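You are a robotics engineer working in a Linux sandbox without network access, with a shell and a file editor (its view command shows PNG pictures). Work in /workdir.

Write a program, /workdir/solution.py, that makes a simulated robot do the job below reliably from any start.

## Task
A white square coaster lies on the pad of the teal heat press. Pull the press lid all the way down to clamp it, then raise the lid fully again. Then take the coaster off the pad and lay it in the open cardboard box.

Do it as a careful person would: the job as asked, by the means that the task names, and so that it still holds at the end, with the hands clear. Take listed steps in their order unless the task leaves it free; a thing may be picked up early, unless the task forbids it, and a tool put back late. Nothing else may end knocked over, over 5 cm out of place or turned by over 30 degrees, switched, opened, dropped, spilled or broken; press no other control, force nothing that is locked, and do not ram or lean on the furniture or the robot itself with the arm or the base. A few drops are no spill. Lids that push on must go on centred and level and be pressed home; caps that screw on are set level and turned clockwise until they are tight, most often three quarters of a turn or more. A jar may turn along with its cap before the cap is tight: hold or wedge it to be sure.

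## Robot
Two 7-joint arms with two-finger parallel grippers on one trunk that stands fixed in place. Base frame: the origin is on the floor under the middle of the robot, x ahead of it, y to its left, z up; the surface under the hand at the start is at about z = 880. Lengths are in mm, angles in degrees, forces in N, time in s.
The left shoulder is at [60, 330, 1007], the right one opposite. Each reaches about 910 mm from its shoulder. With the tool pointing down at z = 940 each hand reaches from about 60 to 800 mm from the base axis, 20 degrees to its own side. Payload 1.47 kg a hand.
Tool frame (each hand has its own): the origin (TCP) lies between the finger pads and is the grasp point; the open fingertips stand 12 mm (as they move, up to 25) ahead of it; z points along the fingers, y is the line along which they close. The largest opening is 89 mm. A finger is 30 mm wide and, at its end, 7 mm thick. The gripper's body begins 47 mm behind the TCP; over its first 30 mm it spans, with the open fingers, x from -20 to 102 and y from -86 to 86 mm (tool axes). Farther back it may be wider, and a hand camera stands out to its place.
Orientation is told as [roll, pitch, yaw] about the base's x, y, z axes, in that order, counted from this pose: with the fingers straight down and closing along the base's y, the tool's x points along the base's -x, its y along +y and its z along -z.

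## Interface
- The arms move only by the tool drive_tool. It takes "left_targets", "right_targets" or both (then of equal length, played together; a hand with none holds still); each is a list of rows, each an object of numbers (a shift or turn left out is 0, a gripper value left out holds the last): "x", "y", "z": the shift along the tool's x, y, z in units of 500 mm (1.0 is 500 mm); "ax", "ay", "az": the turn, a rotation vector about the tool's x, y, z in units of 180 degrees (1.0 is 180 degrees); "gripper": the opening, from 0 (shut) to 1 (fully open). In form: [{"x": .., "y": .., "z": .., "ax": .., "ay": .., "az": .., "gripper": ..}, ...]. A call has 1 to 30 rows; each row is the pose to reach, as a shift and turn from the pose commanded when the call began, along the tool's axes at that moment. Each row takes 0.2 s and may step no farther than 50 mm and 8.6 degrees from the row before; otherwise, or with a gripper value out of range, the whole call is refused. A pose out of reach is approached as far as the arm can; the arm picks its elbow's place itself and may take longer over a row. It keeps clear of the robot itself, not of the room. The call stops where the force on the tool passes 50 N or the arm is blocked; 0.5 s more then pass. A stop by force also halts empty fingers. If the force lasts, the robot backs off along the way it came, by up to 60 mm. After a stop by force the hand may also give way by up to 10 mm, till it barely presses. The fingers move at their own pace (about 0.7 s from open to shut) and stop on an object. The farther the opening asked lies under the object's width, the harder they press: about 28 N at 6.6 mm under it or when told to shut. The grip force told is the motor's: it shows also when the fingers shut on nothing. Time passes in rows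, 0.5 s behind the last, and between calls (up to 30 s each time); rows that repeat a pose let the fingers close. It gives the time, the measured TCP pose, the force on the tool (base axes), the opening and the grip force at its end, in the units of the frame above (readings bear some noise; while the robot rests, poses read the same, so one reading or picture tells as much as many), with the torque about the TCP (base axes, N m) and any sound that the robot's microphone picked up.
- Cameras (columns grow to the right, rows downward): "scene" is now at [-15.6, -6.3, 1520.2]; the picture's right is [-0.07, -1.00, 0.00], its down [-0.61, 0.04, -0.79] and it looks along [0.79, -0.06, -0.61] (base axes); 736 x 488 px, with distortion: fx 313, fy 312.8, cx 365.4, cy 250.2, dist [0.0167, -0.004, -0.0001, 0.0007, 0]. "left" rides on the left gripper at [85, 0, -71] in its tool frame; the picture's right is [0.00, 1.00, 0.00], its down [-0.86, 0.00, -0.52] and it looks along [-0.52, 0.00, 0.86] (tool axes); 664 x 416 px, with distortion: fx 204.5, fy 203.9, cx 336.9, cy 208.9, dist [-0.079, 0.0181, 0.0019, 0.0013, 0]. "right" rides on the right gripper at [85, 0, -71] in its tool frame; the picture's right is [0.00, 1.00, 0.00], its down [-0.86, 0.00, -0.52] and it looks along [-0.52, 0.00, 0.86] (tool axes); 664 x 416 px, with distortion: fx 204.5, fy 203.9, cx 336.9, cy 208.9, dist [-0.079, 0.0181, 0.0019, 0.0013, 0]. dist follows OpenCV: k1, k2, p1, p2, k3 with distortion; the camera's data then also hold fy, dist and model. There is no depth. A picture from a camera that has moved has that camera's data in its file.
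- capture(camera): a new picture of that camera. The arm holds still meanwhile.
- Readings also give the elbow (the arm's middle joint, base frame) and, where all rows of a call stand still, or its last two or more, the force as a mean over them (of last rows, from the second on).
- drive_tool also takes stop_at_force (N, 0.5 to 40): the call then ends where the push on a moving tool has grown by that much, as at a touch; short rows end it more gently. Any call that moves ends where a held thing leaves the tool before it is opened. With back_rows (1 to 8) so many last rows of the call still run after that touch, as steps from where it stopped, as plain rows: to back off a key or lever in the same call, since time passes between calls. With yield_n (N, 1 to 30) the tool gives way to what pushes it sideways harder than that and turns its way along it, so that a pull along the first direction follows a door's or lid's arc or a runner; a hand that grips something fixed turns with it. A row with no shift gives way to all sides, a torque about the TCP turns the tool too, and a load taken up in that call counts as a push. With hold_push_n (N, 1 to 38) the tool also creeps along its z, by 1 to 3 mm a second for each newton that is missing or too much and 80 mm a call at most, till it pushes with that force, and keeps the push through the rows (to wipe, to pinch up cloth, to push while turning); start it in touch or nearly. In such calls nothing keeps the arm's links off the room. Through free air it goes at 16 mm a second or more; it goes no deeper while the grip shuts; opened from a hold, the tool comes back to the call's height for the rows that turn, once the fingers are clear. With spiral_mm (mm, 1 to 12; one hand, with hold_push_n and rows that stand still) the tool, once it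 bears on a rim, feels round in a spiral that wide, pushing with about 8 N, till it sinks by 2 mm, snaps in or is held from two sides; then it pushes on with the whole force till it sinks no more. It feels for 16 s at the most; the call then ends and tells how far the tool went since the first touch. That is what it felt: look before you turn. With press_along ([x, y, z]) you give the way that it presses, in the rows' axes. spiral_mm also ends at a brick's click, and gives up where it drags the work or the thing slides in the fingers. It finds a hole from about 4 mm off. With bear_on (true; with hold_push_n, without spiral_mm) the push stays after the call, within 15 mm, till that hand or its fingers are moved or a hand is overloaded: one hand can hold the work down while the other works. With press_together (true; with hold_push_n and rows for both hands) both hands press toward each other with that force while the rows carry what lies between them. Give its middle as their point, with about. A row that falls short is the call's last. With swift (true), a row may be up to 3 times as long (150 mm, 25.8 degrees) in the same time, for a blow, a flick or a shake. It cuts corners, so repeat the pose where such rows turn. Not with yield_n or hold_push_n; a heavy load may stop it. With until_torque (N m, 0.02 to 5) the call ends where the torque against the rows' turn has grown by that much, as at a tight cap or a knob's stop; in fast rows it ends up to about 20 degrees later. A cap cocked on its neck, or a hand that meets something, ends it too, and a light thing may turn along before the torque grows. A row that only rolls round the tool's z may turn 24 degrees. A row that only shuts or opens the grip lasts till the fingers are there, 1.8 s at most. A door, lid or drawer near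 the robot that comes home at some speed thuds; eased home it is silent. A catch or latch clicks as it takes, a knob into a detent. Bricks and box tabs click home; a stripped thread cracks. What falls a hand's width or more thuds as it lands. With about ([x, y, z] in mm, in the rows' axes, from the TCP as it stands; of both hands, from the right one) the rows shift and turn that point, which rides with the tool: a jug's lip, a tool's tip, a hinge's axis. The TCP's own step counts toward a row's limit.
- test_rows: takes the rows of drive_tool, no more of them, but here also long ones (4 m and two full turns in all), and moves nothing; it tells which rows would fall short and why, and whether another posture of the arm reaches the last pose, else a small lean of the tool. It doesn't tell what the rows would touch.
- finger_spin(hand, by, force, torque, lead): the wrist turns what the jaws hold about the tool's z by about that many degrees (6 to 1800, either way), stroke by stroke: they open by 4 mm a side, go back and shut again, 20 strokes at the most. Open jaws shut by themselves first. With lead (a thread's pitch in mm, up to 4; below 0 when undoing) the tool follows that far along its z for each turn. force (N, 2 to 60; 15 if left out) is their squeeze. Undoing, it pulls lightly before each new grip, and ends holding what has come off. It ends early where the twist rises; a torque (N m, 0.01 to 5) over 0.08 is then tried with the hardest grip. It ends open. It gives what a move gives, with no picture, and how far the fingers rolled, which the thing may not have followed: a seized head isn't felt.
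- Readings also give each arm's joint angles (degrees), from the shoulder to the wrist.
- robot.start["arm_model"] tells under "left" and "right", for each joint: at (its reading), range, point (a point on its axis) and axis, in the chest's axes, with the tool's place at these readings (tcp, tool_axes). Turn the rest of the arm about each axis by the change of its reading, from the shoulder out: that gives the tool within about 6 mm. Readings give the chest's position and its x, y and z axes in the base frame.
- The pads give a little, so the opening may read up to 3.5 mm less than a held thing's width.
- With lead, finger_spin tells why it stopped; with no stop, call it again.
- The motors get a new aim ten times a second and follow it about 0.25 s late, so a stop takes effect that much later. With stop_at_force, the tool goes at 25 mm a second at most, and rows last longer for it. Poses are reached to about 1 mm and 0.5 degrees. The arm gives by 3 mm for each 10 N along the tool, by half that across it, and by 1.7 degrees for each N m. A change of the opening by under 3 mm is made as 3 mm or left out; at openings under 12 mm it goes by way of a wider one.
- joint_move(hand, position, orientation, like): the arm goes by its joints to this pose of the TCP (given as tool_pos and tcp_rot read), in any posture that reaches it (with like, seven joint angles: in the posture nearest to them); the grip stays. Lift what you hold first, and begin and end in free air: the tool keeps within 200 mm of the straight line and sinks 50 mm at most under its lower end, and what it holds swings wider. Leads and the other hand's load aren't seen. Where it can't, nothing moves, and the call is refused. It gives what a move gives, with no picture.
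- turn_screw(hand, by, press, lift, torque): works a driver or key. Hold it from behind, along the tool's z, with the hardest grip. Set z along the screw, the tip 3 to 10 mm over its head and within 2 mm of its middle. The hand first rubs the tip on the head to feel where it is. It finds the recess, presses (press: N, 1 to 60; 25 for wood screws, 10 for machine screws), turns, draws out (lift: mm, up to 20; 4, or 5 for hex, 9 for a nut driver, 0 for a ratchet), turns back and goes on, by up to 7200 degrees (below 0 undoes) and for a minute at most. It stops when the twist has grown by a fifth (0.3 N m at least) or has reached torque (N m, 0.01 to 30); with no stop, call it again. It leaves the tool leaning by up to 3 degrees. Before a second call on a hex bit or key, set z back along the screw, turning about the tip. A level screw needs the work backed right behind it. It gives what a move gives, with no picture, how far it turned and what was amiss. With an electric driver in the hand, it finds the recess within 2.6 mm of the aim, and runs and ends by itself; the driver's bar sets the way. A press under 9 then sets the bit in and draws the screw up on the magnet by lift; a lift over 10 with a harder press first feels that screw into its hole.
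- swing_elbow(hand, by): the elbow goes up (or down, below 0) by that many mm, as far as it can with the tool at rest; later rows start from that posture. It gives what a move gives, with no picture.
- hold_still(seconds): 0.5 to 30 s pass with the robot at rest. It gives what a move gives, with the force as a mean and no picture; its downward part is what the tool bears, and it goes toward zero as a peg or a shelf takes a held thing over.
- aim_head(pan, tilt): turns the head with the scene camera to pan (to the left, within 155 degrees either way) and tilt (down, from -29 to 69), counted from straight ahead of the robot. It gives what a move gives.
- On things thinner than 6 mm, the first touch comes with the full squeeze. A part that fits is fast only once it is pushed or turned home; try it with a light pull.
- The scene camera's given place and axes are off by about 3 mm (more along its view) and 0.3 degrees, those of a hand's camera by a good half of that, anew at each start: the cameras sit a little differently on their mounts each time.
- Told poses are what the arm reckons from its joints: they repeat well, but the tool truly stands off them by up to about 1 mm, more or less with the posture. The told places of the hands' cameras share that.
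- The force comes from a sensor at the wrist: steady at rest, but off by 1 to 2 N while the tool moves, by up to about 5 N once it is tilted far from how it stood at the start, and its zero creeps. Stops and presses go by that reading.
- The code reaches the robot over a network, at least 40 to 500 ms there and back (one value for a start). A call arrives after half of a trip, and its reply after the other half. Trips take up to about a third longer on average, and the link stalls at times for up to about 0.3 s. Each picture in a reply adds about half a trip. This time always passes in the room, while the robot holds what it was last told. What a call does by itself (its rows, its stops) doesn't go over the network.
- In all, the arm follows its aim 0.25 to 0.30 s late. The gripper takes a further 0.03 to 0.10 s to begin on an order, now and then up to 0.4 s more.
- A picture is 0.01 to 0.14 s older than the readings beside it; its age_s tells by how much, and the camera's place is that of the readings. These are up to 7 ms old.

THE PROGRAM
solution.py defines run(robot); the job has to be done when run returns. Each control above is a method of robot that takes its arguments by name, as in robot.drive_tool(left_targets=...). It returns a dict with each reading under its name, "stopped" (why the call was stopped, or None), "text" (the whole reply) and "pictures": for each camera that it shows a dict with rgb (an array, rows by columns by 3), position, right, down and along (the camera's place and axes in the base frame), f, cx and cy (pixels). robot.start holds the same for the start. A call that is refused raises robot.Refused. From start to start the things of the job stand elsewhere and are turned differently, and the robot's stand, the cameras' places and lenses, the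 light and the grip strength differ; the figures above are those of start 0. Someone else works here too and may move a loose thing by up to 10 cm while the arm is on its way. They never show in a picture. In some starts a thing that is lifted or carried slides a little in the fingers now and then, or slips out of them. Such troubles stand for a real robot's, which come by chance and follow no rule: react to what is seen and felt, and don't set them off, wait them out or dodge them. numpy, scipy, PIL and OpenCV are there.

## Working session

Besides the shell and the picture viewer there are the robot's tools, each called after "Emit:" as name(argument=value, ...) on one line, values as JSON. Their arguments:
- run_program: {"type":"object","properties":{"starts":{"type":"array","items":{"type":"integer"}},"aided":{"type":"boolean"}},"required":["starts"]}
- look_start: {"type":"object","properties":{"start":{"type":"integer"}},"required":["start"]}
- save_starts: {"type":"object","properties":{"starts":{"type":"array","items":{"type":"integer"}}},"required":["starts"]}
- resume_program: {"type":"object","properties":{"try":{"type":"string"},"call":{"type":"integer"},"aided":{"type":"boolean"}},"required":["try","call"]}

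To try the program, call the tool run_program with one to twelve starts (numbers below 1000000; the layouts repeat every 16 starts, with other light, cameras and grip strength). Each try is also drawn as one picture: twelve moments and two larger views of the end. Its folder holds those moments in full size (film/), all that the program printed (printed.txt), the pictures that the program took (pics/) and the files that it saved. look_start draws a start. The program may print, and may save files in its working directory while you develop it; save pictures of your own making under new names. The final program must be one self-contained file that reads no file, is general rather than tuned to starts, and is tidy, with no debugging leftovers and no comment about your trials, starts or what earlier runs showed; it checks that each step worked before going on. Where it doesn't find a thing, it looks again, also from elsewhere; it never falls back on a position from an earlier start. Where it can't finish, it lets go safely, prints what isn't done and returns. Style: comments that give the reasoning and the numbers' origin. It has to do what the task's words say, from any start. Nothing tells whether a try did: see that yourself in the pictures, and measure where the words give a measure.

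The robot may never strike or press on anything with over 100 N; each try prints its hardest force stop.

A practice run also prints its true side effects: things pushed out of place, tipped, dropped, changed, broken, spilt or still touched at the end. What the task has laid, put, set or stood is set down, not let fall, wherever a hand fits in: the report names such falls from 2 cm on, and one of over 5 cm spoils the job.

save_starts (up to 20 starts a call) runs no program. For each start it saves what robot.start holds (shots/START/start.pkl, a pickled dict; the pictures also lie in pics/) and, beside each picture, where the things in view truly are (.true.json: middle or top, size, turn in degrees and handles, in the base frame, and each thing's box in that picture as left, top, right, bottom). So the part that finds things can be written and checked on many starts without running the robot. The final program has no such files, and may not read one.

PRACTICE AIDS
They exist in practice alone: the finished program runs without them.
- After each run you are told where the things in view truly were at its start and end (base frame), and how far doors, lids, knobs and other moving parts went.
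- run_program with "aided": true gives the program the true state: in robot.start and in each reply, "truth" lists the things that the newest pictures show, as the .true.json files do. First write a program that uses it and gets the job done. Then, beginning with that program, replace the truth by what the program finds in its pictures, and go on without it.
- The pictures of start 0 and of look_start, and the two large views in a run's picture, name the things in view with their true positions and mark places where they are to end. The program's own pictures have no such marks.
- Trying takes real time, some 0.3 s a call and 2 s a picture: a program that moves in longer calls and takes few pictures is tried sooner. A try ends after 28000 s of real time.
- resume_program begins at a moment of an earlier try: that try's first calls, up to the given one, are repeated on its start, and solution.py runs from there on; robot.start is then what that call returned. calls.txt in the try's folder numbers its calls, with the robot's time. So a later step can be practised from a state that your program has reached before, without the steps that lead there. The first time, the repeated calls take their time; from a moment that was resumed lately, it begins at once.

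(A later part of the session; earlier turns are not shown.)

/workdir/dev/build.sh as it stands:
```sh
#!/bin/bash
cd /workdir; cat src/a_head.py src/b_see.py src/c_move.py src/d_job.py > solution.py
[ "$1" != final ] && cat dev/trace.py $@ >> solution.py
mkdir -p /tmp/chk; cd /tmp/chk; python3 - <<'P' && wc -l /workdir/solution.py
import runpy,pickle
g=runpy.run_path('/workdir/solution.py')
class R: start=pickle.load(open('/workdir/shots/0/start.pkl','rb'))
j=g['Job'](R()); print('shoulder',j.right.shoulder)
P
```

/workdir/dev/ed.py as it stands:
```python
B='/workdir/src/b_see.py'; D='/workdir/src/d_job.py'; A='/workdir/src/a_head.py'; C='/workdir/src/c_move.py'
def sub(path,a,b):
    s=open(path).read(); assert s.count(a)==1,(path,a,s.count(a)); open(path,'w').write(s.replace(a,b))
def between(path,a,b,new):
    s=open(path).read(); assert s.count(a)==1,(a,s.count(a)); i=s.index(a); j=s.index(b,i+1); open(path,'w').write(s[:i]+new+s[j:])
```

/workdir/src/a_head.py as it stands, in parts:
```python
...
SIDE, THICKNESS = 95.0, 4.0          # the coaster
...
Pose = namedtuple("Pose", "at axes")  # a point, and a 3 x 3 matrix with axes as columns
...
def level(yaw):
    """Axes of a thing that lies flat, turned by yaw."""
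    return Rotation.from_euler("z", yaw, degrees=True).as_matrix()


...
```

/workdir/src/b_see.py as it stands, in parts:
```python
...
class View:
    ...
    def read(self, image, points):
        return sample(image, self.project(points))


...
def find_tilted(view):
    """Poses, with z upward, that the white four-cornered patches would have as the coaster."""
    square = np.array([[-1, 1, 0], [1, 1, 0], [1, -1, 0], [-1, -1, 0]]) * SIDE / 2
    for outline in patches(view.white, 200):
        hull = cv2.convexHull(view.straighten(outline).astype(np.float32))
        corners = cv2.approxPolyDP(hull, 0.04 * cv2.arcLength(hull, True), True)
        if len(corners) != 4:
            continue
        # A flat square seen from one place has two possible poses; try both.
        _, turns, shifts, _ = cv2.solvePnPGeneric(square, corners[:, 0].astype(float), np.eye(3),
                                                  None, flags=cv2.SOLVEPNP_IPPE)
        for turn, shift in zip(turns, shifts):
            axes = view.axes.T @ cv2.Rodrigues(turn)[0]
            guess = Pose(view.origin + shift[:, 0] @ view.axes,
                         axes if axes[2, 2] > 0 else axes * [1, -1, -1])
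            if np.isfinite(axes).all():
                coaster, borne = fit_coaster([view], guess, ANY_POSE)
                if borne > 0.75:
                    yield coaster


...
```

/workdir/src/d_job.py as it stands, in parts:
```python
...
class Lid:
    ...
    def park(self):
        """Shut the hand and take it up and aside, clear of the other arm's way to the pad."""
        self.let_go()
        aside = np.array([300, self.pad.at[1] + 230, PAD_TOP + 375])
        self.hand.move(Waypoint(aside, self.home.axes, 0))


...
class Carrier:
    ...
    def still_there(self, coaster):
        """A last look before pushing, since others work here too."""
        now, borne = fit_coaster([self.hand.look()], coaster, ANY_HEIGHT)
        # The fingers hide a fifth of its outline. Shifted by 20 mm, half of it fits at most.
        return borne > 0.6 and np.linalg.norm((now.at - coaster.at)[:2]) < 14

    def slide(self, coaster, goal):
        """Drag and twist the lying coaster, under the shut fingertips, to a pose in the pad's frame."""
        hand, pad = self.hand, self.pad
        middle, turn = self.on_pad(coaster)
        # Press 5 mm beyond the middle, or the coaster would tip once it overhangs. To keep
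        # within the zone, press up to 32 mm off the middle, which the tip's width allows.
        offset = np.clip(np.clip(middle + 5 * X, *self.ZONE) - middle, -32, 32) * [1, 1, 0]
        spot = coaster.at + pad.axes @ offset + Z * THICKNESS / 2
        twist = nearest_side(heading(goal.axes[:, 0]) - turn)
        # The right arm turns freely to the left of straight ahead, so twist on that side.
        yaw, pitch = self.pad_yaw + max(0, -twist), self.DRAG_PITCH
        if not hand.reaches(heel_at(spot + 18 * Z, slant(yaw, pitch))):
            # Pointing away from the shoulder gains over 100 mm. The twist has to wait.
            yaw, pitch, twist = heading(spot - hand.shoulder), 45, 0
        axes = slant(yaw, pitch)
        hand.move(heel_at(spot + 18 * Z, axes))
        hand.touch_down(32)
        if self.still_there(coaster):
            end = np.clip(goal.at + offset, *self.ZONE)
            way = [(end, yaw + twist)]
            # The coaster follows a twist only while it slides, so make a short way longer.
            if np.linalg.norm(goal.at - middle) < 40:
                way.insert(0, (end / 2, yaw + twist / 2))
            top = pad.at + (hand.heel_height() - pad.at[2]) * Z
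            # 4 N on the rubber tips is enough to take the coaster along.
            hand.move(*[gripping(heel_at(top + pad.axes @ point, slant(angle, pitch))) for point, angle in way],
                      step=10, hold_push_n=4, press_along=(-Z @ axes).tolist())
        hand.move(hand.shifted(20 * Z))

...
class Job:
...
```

Emit:
run_program(starts=[68,71,77,72,70,74], aided=true)

```text
start 68: the program ran to its end; ended at 108 s after 63 calls; force stops 0; side effects: none; picture: runs/025_start68/film.png
truly, at the start (base frame, mm): heat press lid middle [615.0, 120.0, 1148.0], turned to 65.0 degrees (shut 0.0, open 65.0); coaster with transfer middle [540.0, 120.0, 957.0], turned 0.0 degrees; mailer top [529.0, -152.0, 884.0], turned -11.0 degrees; badge press lever middle [424.0, 505.0, 1183.0], turned to -0.0 degrees (shut 0.0, open 70.0); badge press upper die middle [430.0, 550.0, 1008.0], slid to -0.0 (shut 0.0, open 46.0); heat press  switch middle [338.0, 230.0, 913.0], turned to -0.0 degrees (shut 0.0, open 38.0); sticker pouch middle [300.0, -420.0, 882.0], turned -91.0 degrees; impulse sealer bar middle [608.0, -490.0, 997.0], turned to -0.0 degrees (shut 0.0, open 18.0); sticker pouch middle [300.0, -550.0, 882.0], turned -86.0 degrees; open mailer box middle [529.0, -152.0, 905.0], turned -11.0 degrees; impulse sealer middle [570.0, -500.0, 922.0], turned -90.0 degrees; impulse sealer timer knob middle [461.0, -600.0, 909.0], turned to 0.0 degrees (shut 0.0, open 270.0); heat press middle [550.0, 120.0, 945.0], turned -90.0 degrees
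truly, at the end (base frame, mm): heat press lid middle [615.0, 120.0, 1147.0], turned to 64.7 degrees (shut 0.0, open 65.0); coaster with transfer middle [565.0, -152.0, 886.0], turned -11.0 degrees; mailer top [532.0, -153.0, 884.0], turned -11.0 degrees; open mailer box middle [532.0, -153.0, 905.0], turned -11.0 degrees; badge press lever middle [424.0, 505.0, 1183.0], turned to -0.0 degrees (shut 0.0, open 70.0); heat press middle [550.0, 120.0, 945.0], turned -90.0 degrees; impulse sealer bar middle [608.0, -490.0, 997.0], turned to -0.0 degrees (shut 0.0, open 18.0); impulse sealer middle [570.0, -500.0, 922.0], turned -90.0 degrees; sticker pouch middle [300.0, -420.0, 882.0], turned -91.0 degrees; badge press upper die middle [430.0, 550.0, 1008.0], slid to -0.0 (shut 0.0, open 46.0); heat press plug middle [821.0, 120.0, 1150.0], turned -90.0 degrees; heat press  switch middle [338.0, 230.0, 913.0], turned to -0.0 degrees (shut 0.0, open 38.0); impulse sealer cord middle [787.0, -500.0, 973.0]
truly, parts that move: heat press lid turns from 0 (shut) to 65 (open) degrees: 65 at the start, 64.7 to 65 on the way, 64.7 at the end; badge press lever turns from 0 (shut) to 70 (open) degrees: -0 at the start, -0 to -0 on the way, -0 at the end; badge press upper die slides from 0 (shut) to 46 (open) mm: -0 at the start, -0 to -0 on the way, -0 at the end; heat press  switch turns from 0 (shut) to 38 (open) degrees: -0 at the start, -0 to -0 on the way, -0 at the end; impulse sealer bar turns from 0 (shut) to 18 (open) degrees: -0 at the start, -0 to -0 on the way, -0 at the end; impulse sealer timer knob turns from 0 (shut) to 270 (open) degrees: 0 at the start, 0 to 0 on the way, 0 at the end
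Done: the lid was clamped and raised again, and the coaster lies in the box.

start 71: the program ran to its end; ended at 171 s after 110 calls; force stops 0; side effects: none; picture: runs/025_start71/film.png
truly, at the start (base frame, mm): heat press lid middle [615.0, 170.0, 1148.0], turned to 65.0 degrees (shut 0.0, open 65.0); coaster with transfer middle [540.0, 170.0, 957.0], turned 0.0 degrees; mailer top [501.0, -93.0, 884.0], turned 93.0 degrees; badge press lever middle [424.0, 555.0, 1183.0], turned to -0.0 degrees (shut 0.0, open 70.0); heat press  switch middle [338.0, 280.0, 913.0], turned to -0.0 degrees (shut 0.0, open 38.0); sticker pouch middle [300.0, -370.0, 882.0], turned -91.0 degrees; badge press upper die middle [430.0, 600.0, 1008.0], slid to -0.0 (shut 0.0, open 46.0); impulse sealer bar middle [608.0, -440.0, 997.0], turned to -0.0 degrees (shut 0.0, open 18.0); sticker pouch middle [300.0, -500.0, 882.0], turned -86.0 degrees; impulse sealer timer knob middle [461.0, -550.0, 909.0], turned to 0.0 degrees (shut 0.0, open 270.0); heat press middle [550.0, 170.0, 945.0], turned -90.0 degrees; impulse sealer middle [570.0, -450.0, 922.0], turned -90.0 degrees; open mailer box middle [501.0, -93.0, 905.0], turned 93.0 degrees
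truly, at the end (base frame, mm): heat press lid middle [614.0, 170.0, 1147.0], turned to 64.5 degrees (shut 0.0, open 65.0); coaster with transfer middle [527.0, -89.0, 886.0], turned 3.0 degrees; mailer top [504.0, -93.0, 884.0], turned 93.0 degrees; open mailer box middle [504.0, -93.0, 905.0], turned 93.0 degrees; badge press lever middle [424.0, 555.0, 1183.0], turned to -0.0 degrees (shut 0.0, open 70.0); heat press middle [550.0, 170.0, 945.0], turned -90.0 degrees; impulse sealer bar middle [608.0, -440.0, 997.0], turned to -0.0 degrees (shut 0.0, open 18.0); sticker pouch middle [300.0, -370.0, 882.0], turned -91.0 degrees; impulse sealer middle [570.0, -450.0, 922.0], turned -90.0 degrees; badge press upper die middle [430.0, 600.0, 1008.0], slid to -0.0 (shut 0.0, open 46.0); heat press  switch middle [338.0, 280.0, 913.0], turned to -0.0 degrees (shut 0.0, open 38.0); heat press plug middle [821.0, 170.0, 1150.0], turned -90.0 degrees
truly, parts that move: heat press lid turns from 0 (shut) to 65 (open) degrees: 65 at the start, 64.5 to 65 on the way, 64.5 at the end; badge press lever turns from 0 (shut) to 70 (open) degrees: -0 at the start, -0 to -0 on the way, -0 at the end; heat press  switch turns from 0 (shut) to 38 (open) degrees: -0 at the start, -0 to -0 on the way, -0 at the end; badge press upper die slides from 0 (shut) to 46 (open) mm: -0 at the start, -0 to -0 on the way, -0 at the end; impulse sealer bar turns from 0 (shut) to 18 (open) degrees: -0 at the start, -0 to -0 on the way, -0 at the end; impulse sealer timer knob turns from 0 (shut) to 270 (open) degrees: 0 at the start, 0 to 0 on the way, 0 at the end
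Trying again: the coaster could not be slid into place.
Done: the lid was clamped and raised again, and the coaster lies in the box.

start 77: the program ran to its end; ended at 94 s after 63 calls; force stops 0; side effects: none; picture: runs/025_start77/film.png
truly, at the start (base frame, mm): heat press lid middle [615.0, 120.0, 1148.0], turned to 65.0 degrees (shut 0.0, open 65.0); coaster with transfer middle [540.0, 120.0, 957.0], turned 0.0 degrees; mailer top [489.0, -213.0, 884.0], turned -34.0 degrees; badge press lever middle [424.0, 505.0, 1183.0], turned to -0.0 degrees (shut 0.0, open 70.0); badge press upper die middle [430.0, 550.0, 1008.0], slid to -0.0 (shut 0.0, open 46.0); heat press  switch middle [338.0, 230.0, 913.0], turned to -0.0 degrees (shut 0.0, open 38.0); sticker pouch middle [300.0, -420.0, 882.0], turned -91.0 degrees; open mailer box middle [489.0, -213.0, 905.0], turned -34.0 degrees; impulse sealer bar middle [608.0, -490.0, 997.0], turned to -0.0 degrees (shut 0.0, open 18.0); sticker pouch middle [300.0, -550.0, 882.0], turned -86.0 degrees; impulse sealer middle [570.0, -500.0, 922.0], turned -90.0 degrees; impulse sealer timer knob middle [461.0, -600.0, 909.0], turned to 0.0 degrees (shut 0.0, open 270.0); heat press middle [550.0, 120.0, 945.0], turned -90.0 degrees
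truly, at the end (base frame, mm): heat press lid middle [615.0, 120.0, 1147.0], turned to 64.7 degrees (shut 0.0, open 65.0); coaster with transfer middle [519.0, -233.0, 886.0], turned -35.0 degrees; mailer top [491.0, -214.0, 884.0], turned -35.0 degrees; open mailer box middle [491.0, -214.0, 905.0], turned -35.0 degrees; badge press lever middle [424.0, 505.0, 1183.0], turned to -0.0 degrees (shut 0.0, open 70.0); impulse sealer bar middle [608.0, -490.0, 997.0], turned to -0.0 degrees (shut 0.0, open 18.0); sticker pouch middle [300.0, -420.0, 882.0], turned -91.0 degrees; impulse sealer middle [570.0, -500.0, 922.0], turned -90.0 degrees; heat press middle [550.0, 120.0, 945.0], turned -90.0 degrees; badge press upper die middle [430.0, 550.0, 1008.0], slid to -0.0 (shut 0.0, open 46.0); impulse sealer timer knob middle [461.0, -600.0, 909.0], turned to 0.0 degrees (shut 0.0, open 270.0); sticker pouch middle [300.0, -550.0, 882.0], turned -86.0 degrees; impulse sealer cord middle [787.0, -500.0, 973.0]; heat press  switch middle [338.0, 230.0, 913.0], turned to -0.0 degrees (shut 0.0, open 38.0)
truly, parts that move: heat press lid turns from 0 (shut) to 65 (open) degrees: 65 at the start, 64.7 to 65 on the way, 64.7 at the end; badge press lever turns from 0 (shut) to 70 (open) degrees: -0 at the start, -0 to -0 on the way, -0 at the end; badge press upper die slides from 0 (shut) to 46 (open) mm: -0 at the start, -0 to -0 on the way, -0 at the end; heat press  switch turns from 0 (shut) to 38 (open) degrees: -0 at the start, -0 to -0 on the way, -0 at the end; impulse sealer bar turns from 0 (shut) to 18 (open) degrees: -0 at the start, -0 to -0 on the way, -0 at the end; impulse sealer timer knob turns from 0 (shut) to 270 (open) degrees: 0 at the start, 0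 to 0 on the way, 0 at the end
Done: the lid was clamped and raised again, and the coaster lies in the box.

start 72: the program ran to its end; ended at 113 s after 91 calls; force stops 0; side effects: none; picture: runs/025_start72/film.png
truly, at the start (base frame, mm): heat press lid middle [615.0, 120.0, 1148.0], turned to 65.0 degrees (shut 0.0, open 65.0); coaster with transfer middle [540.0, 120.0, 957.0], turned 0.0 degrees; mailer top [500.0, -186.0, 884.0], turned 68.0 degrees; badge press lever middle [424.0, 505.0, 1183.0], turned to -0.0 degrees (shut 0.0, open 70.0); badge press upper die middle [430.0, 550.0, 1008.0], slid to -0.0 (shut 0.0, open 46.0); heat press  switch middle [338.0, 230.0, 913.0], turned to -0.0 degrees (shut 0.0, open 38.0); sticker pouch middle [300.0, -420.0, 882.0], turned -91.0 degrees; impulse sealer bar middle [608.0, -490.0, 997.0], turned to -0.0 degrees (shut 0.0, open 18.0); open mailer box middle [500.0, -186.0, 905.0], turned 68.0 degrees; sticker pouch middle [300.0, -550.0, 882.0], turned -86.0 degrees; impulse sealer middle [570.0, -500.0, 922.0], turned -90.0 degrees; impulse sealer timer knob middle [461.0, -600.0, 909.0], turned to 0.0 degrees (shut 0.0, open 270.0); heat press middle [550.0, 120.0, 945.0], turned -90.0 degrees
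truly, at the end (base frame, mm): heat press lid middle [615.0, 120.0, 1148.0], turned to 64.9 degrees (shut 0.0, open 65.0); coaster with transfer middle [515.0, 225.0, 956.0], turned 0.0 degrees; mailer top [500.0, -186.0, 884.0], turned 68.0 degrees; badge press lever middle [424.0, 505.0, 1183.0], turned to -0.0 degrees (shut 0.0, open 70.0); heat press middle [550.0, 120.0, 945.0], turned -90.0 degrees; heat press  switch middle [338.0, 230.0, 913.0], turned to -0.0 degrees (shut 0.0, open 38.0); open mailer box middle [500.0, -186.0, 905.0], turned 68.0 degrees; badge press upper die middle [430.0, 550.0, 1008.0], slid to -0.0 (shut 0.0, open 46.0); heat press plug middle [821.0, 120.0, 1150.0], turned -90.0 degrees
truly, parts that move: heat press lid turns from 0 (shut) to 65 (open) degrees: 65 at the start, 64.9 to 65 on the way, 64.9 at the end; badge press lever turns from 0 (shut) to 70 (open) degrees: -0 at the start, -0 to -0 on the way, -0 at the end; badge press upper die slides from 0 (shut) to 46 (open) mm: -0 at the start, -0 to -0 on the way, -0 at the end; heat press  switch turns from 0 (shut) to 38 (open) degrees: -0 at the start, -0 to -0 on the way, -0 at the end; impulse sealer bar turns from 0 (shut) to 18 (open) degrees: -0 at the start, -0 to -0 on the way, -0 at the end; impulse sealer timer knob turns from 0 (shut) to 270 (open) degrees: 0 at the start, 0 to 0 on the way, 0 at the end
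Trying again: the coaster does not lie on the pad.
Trying again: the coaster does not lie on the pad.
Trying again: the coaster does not lie on the pad.
Trying again: the coaster does not lie on the pad.
Not done: laying the coaster in the box; the coaster does not lie on the pad.

start 70: the program ran to its end; ended at 112 s after 75 calls; force stops 0; side effects: none; picture: runs/025_start70/film.png
truly, at the start (base frame, mm): heat press lid middle [665.0, 220.0, 1148.0], turned to 65.0 degrees (shut 0.0, open 65.0); coaster with transfer middle [590.0, 220.0, 957.0], turned 0.0 degrees; mailer top [373.0, -153.0, 884.0], turned 6.0 degrees; badge press lever middle [474.0, 605.0, 1183.0], turned to -0.0 degrees (shut 0.0, open 70.0); heat press  switch middle [388.0, 330.0, 913.0], turned to -0.0 degrees (shut 0.0, open 38.0); sticker pouch middle [350.0, -320.0, 882.0], turned -91.0 degrees; sticker pouch middle [350.0, -450.0, 882.0], turned -86.0 degrees; open mailer box middle [373.0, -153.0, 905.0], turned 6.0 degrees; impulse sealer timer knob middle [511.0, -500.0, 909.0], turned to 0.0 degrees (shut 0.0, open 270.0); impulse sealer bar middle [658.0, -390.0, 997.0], turned to -0.0 degrees (shut 0.0, open 18.0); badge press upper die middle [480.0, 650.0, 1008.0], slid to -0.0 (shut 0.0, open 46.0); heat press middle [600.0, 220.0, 945.0], turned -90.0 degrees; impulse sealer middle [620.0, -400.0, 922.0], turned -90.0 degrees
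truly, at the end (base frame, mm): heat press lid middle [665.0, 220.0, 1147.0], turned to 64.7 degrees (shut 0.0, open 65.0); coaster with transfer middle [407.0, -149.0, 886.0], turned 6.0 degrees; mailer top [375.0, -153.0, 884.0], turned 6.0 degrees; open mailer box middle [375.0, -153.0, 905.0], turned 6.0 degrees; sticker pouch middle [350.0, -320.0, 882.0], turned -91.0 degrees; badge press lever middle [474.0, 605.0, 1183.0], turned to -0.0 degrees (shut 0.0, open 70.0); sticker pouch middle [350.0, -450.0, 882.0], turned -86.0 degrees; impulse sealer bar middle [658.0, -390.0, 997.0], turned to -0.0 degrees (shut 0.0, open 18.0); impulse sealer middle [620.0, -400.0, 922.0], turned -90.0 degrees; impulse sealer timer knob middle [511.0, -500.0, 909.0], turned to 0.0 degrees (shut 0.0, open 270.0); badge press upper die middle [480.0, 650.0, 1008.0], slid to -0.0 (shut 0.0, open 46.0); heat press  switch middle [388.0, 330.0, 913.0], turned to -0.0 degrees (shut 0.0, open 38.0)
truly, parts that move: heat press lid turns from 0 (shut) to 65 (open) degrees: 65 at the start, 64.7 to 65 on the way, 64.7 at the end; badge press lever turns from 0 (shut) to 70 (open) degrees: -0 at the start, -0 to -0 on the way, -0 at the end; heat press  switch turns from 0 (shut) to 38 (open) degrees: -0 at the start, -0 to -0 on the way, -0 at the end; impulse sealer timer knob turns from 0 (shut) to 270 (open) degrees: 0 at the start, 0 to 0 on the way, 0 at the end; impulse sealer bar turns from 0 (shut) to 18 (open) degrees: -0 at the start, -0 to -0 on the way, -0 at the end; badge press upper die slides from 0 (shut) to 46 (open) mm: -0 at the start, -0 to -0 on the way, -0 at the end
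Done: the lid was clamped and raised again, and the coaster lies in the box.

start 74: the program ran to its end; ended at 222 s after 149 calls; force stops 0; side effects: none; picture: runs/025_start74/film.png
truly, at the start (base frame, mm): heat press lid middle [665.0, 220.0, 1148.0], turned to 65.0 degrees (shut 0.0, open 65.0); coaster with transfer middle [590.0, 220.0, 957.0], turned 0.0 degrees; mailer top [443.0, -71.0, 884.0], turned 119.0 degrees; badge press lever middle [474.0, 605.0, 1183.0], turned to -0.0 degrees (shut 0.0, open 70.0); heat press  switch middle [388.0, 330.0, 913.0], turned to -0.0 degrees (shut 0.0, open 38.0); sticker pouch middle [350.0, -320.0, 882.0], turned -91.0 degrees; sticker pouch middle [350.0, -450.0, 882.0], turned -86.0 degrees; impulse sealer timer knob middle [511.0, -500.0, 909.0], turned to 0.0 degrees (shut 0.0, open 270.0); impulse sealer bar middle [658.0, -390.0, 997.0], turned to -0.0 degrees (shut 0.0, open 18.0); badge press upper die middle [480.0, 650.0, 1008.0], slid to -0.0 (shut 0.0, open 46.0); heat press middle [600.0, 220.0, 945.0], turned -90.0 degrees; open mailer box middle [443.0, -71.0, 905.0], turned 119.0 degrees; impulse sealer middle [620.0, -400.0, 922.0], turned -90.0 degrees
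truly, at the end (base frame, mm): heat press lid middle [665.0, 220.0, 1147.0], turned to 64.7 degrees (shut 0.0, open 65.0); coaster with transfer middle [466.0, -56.0, 886.0], turned 29.0 degrees; mailer top [446.0, -69.0, 884.0], turned 119.0 degrees; open mailer box middle [446.0, -69.0, 905.0], turned 119.0 degrees; badge press lever middle [474.0, 605.0, 1183.0], turned to -0.0 degrees (shut 0.0, open 70.0); sticker pouch middle [350.0, -320.0, 882.0], turned -91.0 degrees; heat press middle [600.0, 220.0, 945.0], turned -90.0 degrees; impulse sealer middle [620.0, -400.0, 922.0], turned -90.0 degrees; sticker pouch middle [350.0, -450.0, 882.0], turned -86.0 degrees; badge press upper die middle [480.0, 650.0, 1008.0], slid to -0.0 (shut 0.0, open 46.0); heat press  switch middle [388.0, 330.0, 913.0], turned to -0.0 degrees (shut 0.0, open 38.0)
truly, parts that move: heat press lid turns from 0 (shut) to 65 (open) degrees: 65 at the start, 0.1 to 65 on the way, 64.7 at the end; badge press lever turns from 0 (shut) to 70 (open) degrees: -0 at the start, -0 to -0 on the way, -0 at the end; heat press  switch turns from 0 (shut) to 38 (open) degrees: -0 at the start, -0 to -0 on the way, -0 at the end; impulse sealer timer knob turns from 0 (shut) to 270 (open) degrees: 0 at the start, 0 to 0 on the way, 0 at the end; impulse sealer bar turns from 0 (shut) to 18 (open) degrees: -0 at the start, -0 to -0 on the way, -0 at the end; badge press upper die slides from 0 (shut) to 46 (open) mm: -0 at the start, -0 to -0 on the way, -0 at the end
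Trying again: the coaster slipped out of the fingers.
Done: the lid was clamped and raised again, and the coaster lies in the box.
```

```bash
cd /workdir; f(){ grep -A400 SHOVED runs/025_start$1/log.txt | grep -v "fit_pad\|fit_box\|find_box\|lies_in" | cut -c1-150; }; f 71 | grep "LOOK right\|find_on\|TROUBLE\|touch_down\|fit_coaster" | head -48; echo; f 72 | sed -n 2,24p; echo; f 74 | grep -B14 -A14 TROUBLE
```

```text
 13 move_coaster<_run_code     t= LOOK right co [524.0, 60.0, 954.0] y2.0 t17
 17 find_coaster<move_coaster  t= LOOK right co [524.0, 60.0, 954.0] y2.0 t17
        = fit_coaster [([40.5, 20.8, 1524.1] y-71.5 t7) 0.00]
        = fit_coaster [([25.6, 18.6, 1499.5] y-73.5 t35) 0.00]
        = fit_coaster [([530.1, 56.8, 956.3] y-87.6 t17) 1.00]
        = find_on_pad ([530.1, 56.8, 956.3] y-87.6 t17)
 21 view_pad<bring_to          t= LOOK right co [524.0, 60.0, 954.0] y2.0 t17
        = fit_coaster [([525.0, 74.1, 957.0] y-1.2 t0) 0.52]
        = fit_coaster [([438.3, 117.3, 1074.9] y-141.9 t52) 0.00]
        = fit_coaster [([446.8, 101.8, 1103.2] y-84.8 t37) 0.00]
        = fit_coaster [([526.5, 56.7, 950.1] y-87.5 t16) 1.00]
        = find_on_pad ([526.5, 56.7, 950.1] y-87.5 t16)
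 23 touch_down<slide           t=40.0 r [523.0, 88.5, 981.6] [35, 0, -90] F [0.2, -0.2, 0.8] gap 0.0 STOP  the force on the tool changed by as much as
 24 still_there<slide          t= LOOK right co [524.0, 59.0, 957.0] y2.0 t0
        = fit_coaster [([525.1, 67.7, 953.5] y-89.6 t16) 0.51]
 27 view_pad<bring_to          t= LOOK right co [524.0, 59.0, 954.0] y2.0 t17
        = fit_coaster [([525.0, 52.0, 957.0] y-3.1 t0) 0.44]
        = fit_coaster [([450.1, 145.6, 1078.1] y-152.1 t49) 0.00]
        = fit_coaster [([452.2, 131.9, 1105.5] y-83.8 t38) 0.00]
        = fit_coaster [([526.1, 56.3, 954.2] y-87.4 t17) 0.96]
        = find_on_pad ([526.1, 56.3, 954.2] y-87.4 t17)
 29 touch_down<slide           t=48.1 r [523.5, 88.5, 981.4] [35, 0, -90] F [0.0, -0.1, 0.8] gap 0.0 STOP  the force on the tool changed by as much as
 30 still_there<slide          t= LOOK right co [524.0, 58.0, 957.0] y2.0 t0
        = fit_coaster [([526.0, 48.2, 952.9] y-89.5 t17) 0.24]
 33 view_pad<bring_to          t= LOOK right co [524.0, 58.0, 954.0] y2.0 t17
        = fit_coaster [([525.8, 61.3, 957.0] y-3.1 t0) 0.39]
        = fit_coaster [([450.2, 145.9, 1078.1] y-152.1 t50) 0.00]
        = fit_coaster [([452.4, 132.2, 1105.2] y-84.0 t38) 0.00]
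        = fit_coaster [([526.2, 55.3, 954.1] y-87.4 t17) 0.94]
        = find_on_pad ([526.2, 55.3, 954.1] y-87.4 t17)
 35 touch_down<slide           t=55.6 r [522.9, 87.2, 981.4] [35, 0, -90] F [-0.1, -0.1, 0.8] gap 0.0 STOP  the force on the tool changed by as much a
 36 still_there<slide          t= LOOK right co [524.0, 57.0, 957.0] y2.0 t0
        = fit_coaster [([525.6, 55.9, 954.8] y-89.5 t17) 0.27]
 39 view_pad<bring_to          t= LOOK right co [524.0, 57.0, 953.0] y2.0 t17
        = fit_coaster [([525.0, 48.4, 957.0] y-1.4 t0) 0.50]
        = fit_coaster [([450.3, 144.7, 1077.1] y-152.1 t50) 0.00]
        = fit_coaster [([452.6, 131.0, 1104.1] y-84.2 t38) 0.00]
        = fit_coaster [([526.0, 54.6, 953.7] y-87.2 t17) 0.93]
        = find_on_pad ([526.0, 54.6, 953.7] y-87.2 t17)
 41 touch_down<slide           t=64.2 r [522.4, 86.9, 981.3] [35, 0, -90] F [0.1, 0.0, 0.7] gap 0.0 STOP  the force on the tool changed by as much as 
 42 still_there<slide          t= LOOK right co [524.0, 56.0, 957.0] y2.0 t0
        = fit_coaster [([525.4, 53.3, 954.0] y-89.6 t17) 0.28]
 45 view_pad<bring_to          t= LOOK right co [524.0, 56.0, 953.0] y2.0 t17
        = fit_coaster [([449.2, 144.4, 1077.5] y-151.8 t49) 0.00]
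        = fit_coaster [([451.5, 130.7, 1104.7] y-84.2 t39) 0.00]
        = fit_coaster [([526.0, 53.6, 953.4] y-87.3 t17) 0.97]
        = find_on_pad ([526.0, 53.6, 953.4] y-87.3 t17)
 47 touch_down<slide           t=71.9 r [521.8, 85.3, 981.3] [35, 0, -90] F [-0.1, -0.1, 0.8] gap 0.0 STOP  the force on the tool changed by as much a

 18 park<_wl                   t=29.0 l [299.7, 350.2, 1329.7] [0, 0, 0] F [0.0, -0.2, -0.2] gap 0.0  
 19 move_coaster<_run_code     t= LOOK right co [515.0, 225.0, 956.0] y0.0 t17
 23 find_coaster<move_coaster  t= LOOK right co [515.0, 225.0, 956.0] y0.0 t17
 24 find_coaster<move_coaster  t= LOOK scene co [515.0, 225.0, 956.0] y0.0 t17
        = fit_coaster [([19.3, 0.4, 1498.8] y-80.1 t39) 0.00]
        = fit_coaster [([39.5, 0.9, 1530.6] y-79.0 t10) 0.00]
        = fit_coaster [([603.1, 395.6, 1559.2] y-119.7 t35) 0.57]
        = fit_coaster [([621.9, 402.6, 1560.8] y-1.5 t37) 0.56]
        = fit_coaster [([514.6, 227.7, 951.4] y179.8 t17) 1.00]
        = find_on_pad ([514.6, 227.7, 951.4] y179.8 t17)
 25 pick<move_coaster          t=34.4 r [404.0, -30.3, 1132.7] [35, 0, -90] F [0.2, -0.6, -0.3] gap 0.0  
 26 view_pad<bring_to          t=36.7 r [460.8, 119.4, 1050.3] [35, 0, -90] F [0.3, -0.2, -0.2] gap 0.0  
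 27 view_pad<bring_to          t= LOOK right co [515.0, 225.0, 956.0] y0.0 t17
        = fit_coaster [([514.9, 223.1, 957.0] y5.0 t0) 0.44]
        = fit_coaster [([439.2, 167.7, 1104.5] y-93.9 t35) 0.00]
        = fit_coaster [([389.5, 172.7, 1087.0] y-88.9 t63) 0.00]
        = fit_coaster [([513.0, 225.8, 959.6] y-90.1 t17) 0.70]
        = fit_coaster [([461.6, 235.3, 1013.1] y-87.6 t86) 0.52]
        = find_on_pad None
 28 view_pad<bring_to          t=38.8 r [432.7, 82.0, 1088.2] [35, 0, -90] F [0.1, -0.5, 0.2] gap 0.0  
 29 view_pad<bring_to          t= LOOK right co [515.0, 225.0, 956.0] y0.0 t17
        = fit_coaster [([515.4, 226.1, 955.3] y-90.1 t16) 0.59]
        = fit_coaster [([462.1, 223.4, 1018.9] y-81.0 t90) 0.41]

        = find_on_pad ([511.2, 175.5, 957.0] y7.7 t0)
 90 scoop<pick                 t=137.2 r [438.0, 165.8, 979.4] [55, 0, -82] F [-0.9, -1.7, -1.6] gap 19.9  
 91 still_there<scoop          t= LOOK right co [509.0, 178.0, 957.0] y7.0 t0
        = fit_coaster [([519.4, 175.1, 953.9] y7.6 t0) 0.85]
 92 touch_down<scoop           t=139.5 r [438.0, 166.2, 969.4] [55, 0, -82] F [-0.7, -1.5, -0.8] gap 19.6 STOP  the force on the tool changed by as mu
 93 scoop<pick                 t=141.6 r [465.3, 168.7, 970.5] [55, 0, -82] F [-1.0, -1.7, -2.4] gap 19.9  
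 94 grip<scoop                 t=142.7 r [465.4, 169.3, 974.3] [56, 0, -82] F [-0.6, -2.0, 1.6] gap 10.9  
 95 scoop<pick                 t=144.6 r [478.6, 171.1, 1015.0] [54, 0, -82] F [-1.3, -1.2, 0.9] gap 4.5  
 96 scoop<pick                 t=147.3 r [534.8, 177.3, 1058.5] [18, 0, -82] F [-0.4, -0.7, -0.5] gap 3.9  
 97 touch_down<stand_on        t=148.8 r [533.9, 177.3, 1056.1] [18, 0, -82] F [-0.4, -0.9, -0.3] gap 3.9 STOP  the force on the tool changed by as mu
 98 grip<lift                  t=150.6 r [535.1, 177.4, 1055.1] [18, 0, -82] F [-0.6, -1.0, 0.1] gap 12.0  
 99 lift<pick                  t=152.7 r [546.6, 178.7, 1019.6] [18, 0, -82] F [-0.8, -0.6, -0.2] gap 12.0  
100 grip<lift                  t=153.8 r [546.6, 179.8, 1019.5] [18, 0, -82] F [-0.5, -0.9, 0.1] gap 3.9  
101 lift<pick                  t=154.8 r [536.7, 177.9, 1047.9] [18, 0, -82] F [-0.3, -0.7, -1.0] gap 4.5  
  TROUBLE the coaster slipped out of the fingers
102 grip<back_off              t=155.9 r [536.9, 177.7, 1047.4] [18, 0, -82] F [-0.3, -0.5, -0.2] gap 19.9  
103 back_off<recover           t=157.6 r [525.2, 176.4, 1095.7] [18, 0, -82] F [-1.0, -0.7, -0.3] gap 19.9  
104 back_off<recover           t=158.4 r [524.7, 176.5, 1095.9] [18, 0, -82] F [-0.9, -0.6, -0.5] gap 19.9  
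105 go_home<recover            t=160.0 r [460.3, 66.9, 1132.9] [35, 0, -90] F [-0.8, -1.8, -1.0] gap 0.0  
106 go_home<recover            t=163.5 r [326.2, -328.7, 1228.7] [0, 0, 0] F [-0.8, -0.4, -0.1] gap 0.0  
107 move_coaster<_run_code     t= LOOK right co [511.0, 178.0, 957.0] y7.0 t0
        = fit_coaster [([565.6, 190.1, 886.0] y6.2 t0) 0.40]
111 find_coaster<move_coaster  t= LOOK right co [511.0, 178.0, 957.0] y7.0 t0
112 find_coaster<move_coaster  t= LOOK scene co [511.0, 178.0, 957.0] y7.0 t0
        = fit_coaster [([502.8, 169.9, 957.0] y6.7 t0) 1.00]
        = find_on_pad ([502.8, 169.9, 957.0] y6.7 t0)
113 pick<move_coaster          t=169.2 r [461.2, 68.2, 1132.3] [35, 0, -90] F [-1.0, -0.9, -0.5] gap 0.0  
114 view_pad<bring_to          t=171.4 r [449.0, 167.8, 1048.6] [35, 0, -89] F [-0.8, -1.1, -0.6] gap 0.0  
115 view_pad<bring_to          t= LOOK right co [511.0, 178.0, 957.0] y7.0 t0
```

```bash
cd /workdir; python3 - <<'P'
exec(open('/workdir/dev/ed.py').read())
sub(B,"""                if borne > 0.75:
                    yield coaster""","""                # Tipped away from the camera, its lower edge is hidden behind the pad.
                if borne > 0.55:
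                    yield coaster""")
sub(D,"""        if self.still_there(coaster):
            end =""","""        # The touch has levelled it, if it was tipped over the pad's edge.
        if self.still_there(Pose(pad.at + pad.axes @ [*middle[:2], THICKNESS / 2], pad.axes @ level(turn))):
            end =""")
P
dev/build.sh dev/shove.py
```

```text
shoulder [  60.3 -330.  1007.1]
1230 /workdir/solution.py
```

Emit:
run_program(starts=[71,72], aided=true)

```text
start 71: the program ran to its end; ended at 106 s after 63 calls; force stops 0; side effects: none; picture: runs/026_start71/film.png
truly, at the start (base frame, mm): heat press lid middle [615.0, 170.0, 1148.0], turned to 65.0 degrees (shut 0.0, open 65.0); coaster with transfer middle [540.0, 170.0, 957.0], turned 0.0 degrees; mailer top [501.0, -93.0, 884.0], turned 93.0 degrees; badge press lever middle [424.0, 555.0, 1183.0], turned to -0.0 degrees (shut 0.0, open 70.0); heat press  switch middle [338.0, 280.0, 913.0], turned to -0.0 degrees (shut 0.0, open 38.0); sticker pouch middle [300.0, -370.0, 882.0], turned -91.0 degrees; badge press upper die middle [430.0, 600.0, 1008.0], slid to -0.0 (shut 0.0, open 46.0); impulse sealer bar middle [608.0, -440.0, 997.0], turned to -0.0 degrees (shut 0.0, open 18.0); sticker pouch middle [300.0, -500.0, 882.0], turned -86.0 degrees; impulse sealer timer knob middle [461.0, -550.0, 909.0], turned to 0.0 degrees (shut 0.0, open 270.0); heat press middle [550.0, 170.0, 945.0], turned -90.0 degrees; impulse sealer middle [570.0, -450.0, 922.0], turned -90.0 degrees; open mailer box middle [501.0, -93.0, 905.0], turned 93.0 degrees
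truly, at the end (base frame, mm): heat press lid middle [615.0, 170.0, 1147.0], turned to 64.7 degrees (shut 0.0, open 65.0); coaster with transfer middle [527.0, -88.0, 886.0], turned 3.0 degrees; mailer top [504.0, -93.0, 884.0], turned 93.0 degrees; open mailer box middle [504.0, -93.0, 905.0], turned 93.0 degrees; badge press lever middle [424.0, 555.0, 1183.0], turned to -0.0 degrees (shut 0.0, open 70.0); heat press middle [550.0, 170.0, 945.0], turned -90.0 degrees; impulse sealer bar middle [608.0, -440.0, 997.0], turned to -0.0 degrees (shut 0.0, open 18.0); sticker pouch middle [300.0, -370.0, 882.0], turned -91.0 degrees; impulse sealer middle [570.0, -450.0, 922.0], turned -90.0 degrees; badge press upper die middle [430.0, 600.0, 1008.0], slid to -0.0 (shut 0.0, open 46.0); heat press  switch middle [338.0, 280.0, 913.0], turned to -0.0 degrees (shut 0.0, open 38.0); heat press plug middle [821.0, 170.0, 1150.0], turned -90.0 degrees
truly, parts that move: heat press lid turns from 0 (shut) to 65 (open) degrees: 65 at the start, 64.7 to 65 on the way, 64.7 at the end; badge press lever turns from 0 (shut) to 70 (open) degrees: -0 at the start, -0 to -0 on the way, -0 at the end; heat press  switch turns from 0 (shut) to 38 (open) degrees: -0 at the start, -0 to -0 on the way, -0 at the end; badge press upper die slides from 0 (shut) to 46 (open) mm: -0 at the start, -0 to -0 on the way, -0 at the end; impulse sealer bar turns from 0 (shut) to 18 (open) degrees: -0 at the start, -0 to -0 on the way, -0 at the end; impulse sealer timer knob turns from 0 (shut) to 270 (open) degrees: 0 at the start, 0 to 0 on the way, 0 at the end
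Done: the lid was clamped and raised again, and the coaster lies in the box.

start 72: the program ran to its end; ended at 92 s after 62 calls; force stops 0; side effects: none; picture: runs/026_start72/film.png
truly, at the start (base frame, mm): heat press lid middle [615.0, 120.0, 1148.0], turned to 65.0 degrees (shut 0.0, open 65.0); coaster with transfer middle [540.0, 120.0, 957.0], turned 0.0 degrees; mailer top [500.0, -186.0, 884.0], turned 68.0 degrees; badge press lever middle [424.0, 505.0, 1183.0], turned to -0.0 degrees (shut 0.0, open 70.0); badge press upper die middle [430.0, 550.0, 1008.0], slid to -0.0 (shut 0.0, open 46.0); heat press  switch middle [338.0, 230.0, 913.0], turned to -0.0 degrees (shut 0.0, open 38.0); sticker pouch middle [300.0, -420.0, 882.0], turned -91.0 degrees; impulse sealer bar middle [608.0, -490.0, 997.0], turned to -0.0 degrees (shut 0.0, open 18.0); open mailer box middle [500.0, -186.0, 905.0], turned 68.0 degrees; sticker pouch middle [300.0, -550.0, 882.0], turned -86.0 degrees; impulse sealer middle [570.0, -500.0, 922.0], turned -90.0 degrees; impulse sealer timer knob middle [461.0, -600.0, 909.0], turned to 0.0 degrees (shut 0.0, open 270.0); heat press middle [550.0, 120.0, 945.0], turned -90.0 degrees
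truly, at the end (base frame, mm): heat press lid middle [615.0, 120.0, 1147.0], turned to 64.7 degrees (shut 0.0, open 65.0); coaster with transfer middle [524.0, -195.0, 886.0], turned -22.0 degrees; mailer top [502.0, -187.0, 884.0], turned 68.0 degrees; open mailer box middle [502.0, -187.0, 905.0], turned 68.0 degrees; badge press lever middle [424.0, 505.0, 1183.0], turned to -0.0 degrees (shut 0.0, open 70.0); heat press middle [550.0, 120.0, 945.0], turned -90.0 degrees; impulse sealer bar middle [608.0, -490.0, 997.0], turned to -0.0 degrees (shut 0.0, open 18.0); sticker pouch middle [300.0, -420.0, 882.0], turned -91.0 degrees; impulse sealer middle [570.0, -500.0, 922.0], turned -90.0 degrees; badge press upper die middle [430.0, 550.0, 1008.0], slid to -0.0 (shut 0.0, open 46.0); heat press  switch middle [338.0, 230.0, 913.0], turned to -0.0 degrees (shut 0.0, open 38.0); impulse sealer timer knob middle [461.0, -600.0, 909.0], turned to 0.0 degrees (shut 0.0, open 270.0); impulse sealer cord middle [787.0, -500.0, 973.0]; sticker pouch middle [300.0, -550.0, 882.0], turned -86.0 degrees
truly, parts that move: heat press lid turns from 0 (shut) to 65 (open) degrees: 65 at the start, 64.7 to 65 on the way, 64.7 at the end; badge press lever turns from 0 (shut) to 70 (open) degrees: -0 at the start, -0 to -0 on the way, -0 at the end; badge press upper die slides from 0 (shut) to 46 (open) mm: -0 at the start, -0 to -0 on the way, -0 at the end; heat press  switch turns from 0 (shut) to 38 (open) degrees: -0 at the start, -0 to -0 on the way, -0 at the end; impulse sealer bar turns from 0 (shut) to 18 (open) degrees: -0 at the start, -0 to -0 on the way, -0 at the end; impulse sealer timer knob turns from 0 (shut) to 270 (open) degrees: 0 at the start, 0 to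 0 on the way, 0 at the end
Done: the lid was clamped and raised again, and the coaster lies in the box.
```

```bash
cd /workdir; cat > dev/fake.py <<'P'

# dev hook: pretend that the box stood elsewhere, or can't be served
_do=Job.find_press
def _fp(self):
    _do(self)
    m=[t for t in self.robot.start['truth'] if t['name']=='mailer'][0]['top']
    off,blind=CASES[int(m[0])]
    def _wl(): self.clamped=self.raised=True; self.lid.park()
    self.work_lid=_wl
    c=self.carrier; head=self.head; si=c.set_in; hm=head.box_has_moved; st={'n':0,'first':True}
    def set_in():
        if off is None:
            head.box=Pose(head.box.at,head.box.axes); 
            def bad(*a): return True
            head.box_has_moved=bad
        elif st['first']:
            st['first']=False; head.box=Pose(head.box.at+[*off,0],head.box.axes)
            def blindly(*a):
                st['n']+=1
                return False if st['n']<=blind else hm(*a)
            head.box_has_moved=blindly
        return si()
    c.set_in=set_in
Job.find_press=_fp
CASES={373:((60,-60),0),529:((-85,0),2),501:((30,-20),2),489:(None,0),443:(None,0)}
P
dev/build.sh dev/fake.py
```

```text
shoulder [  60.3 -330.  1007.1]
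1229 /workdir/solution.py
```

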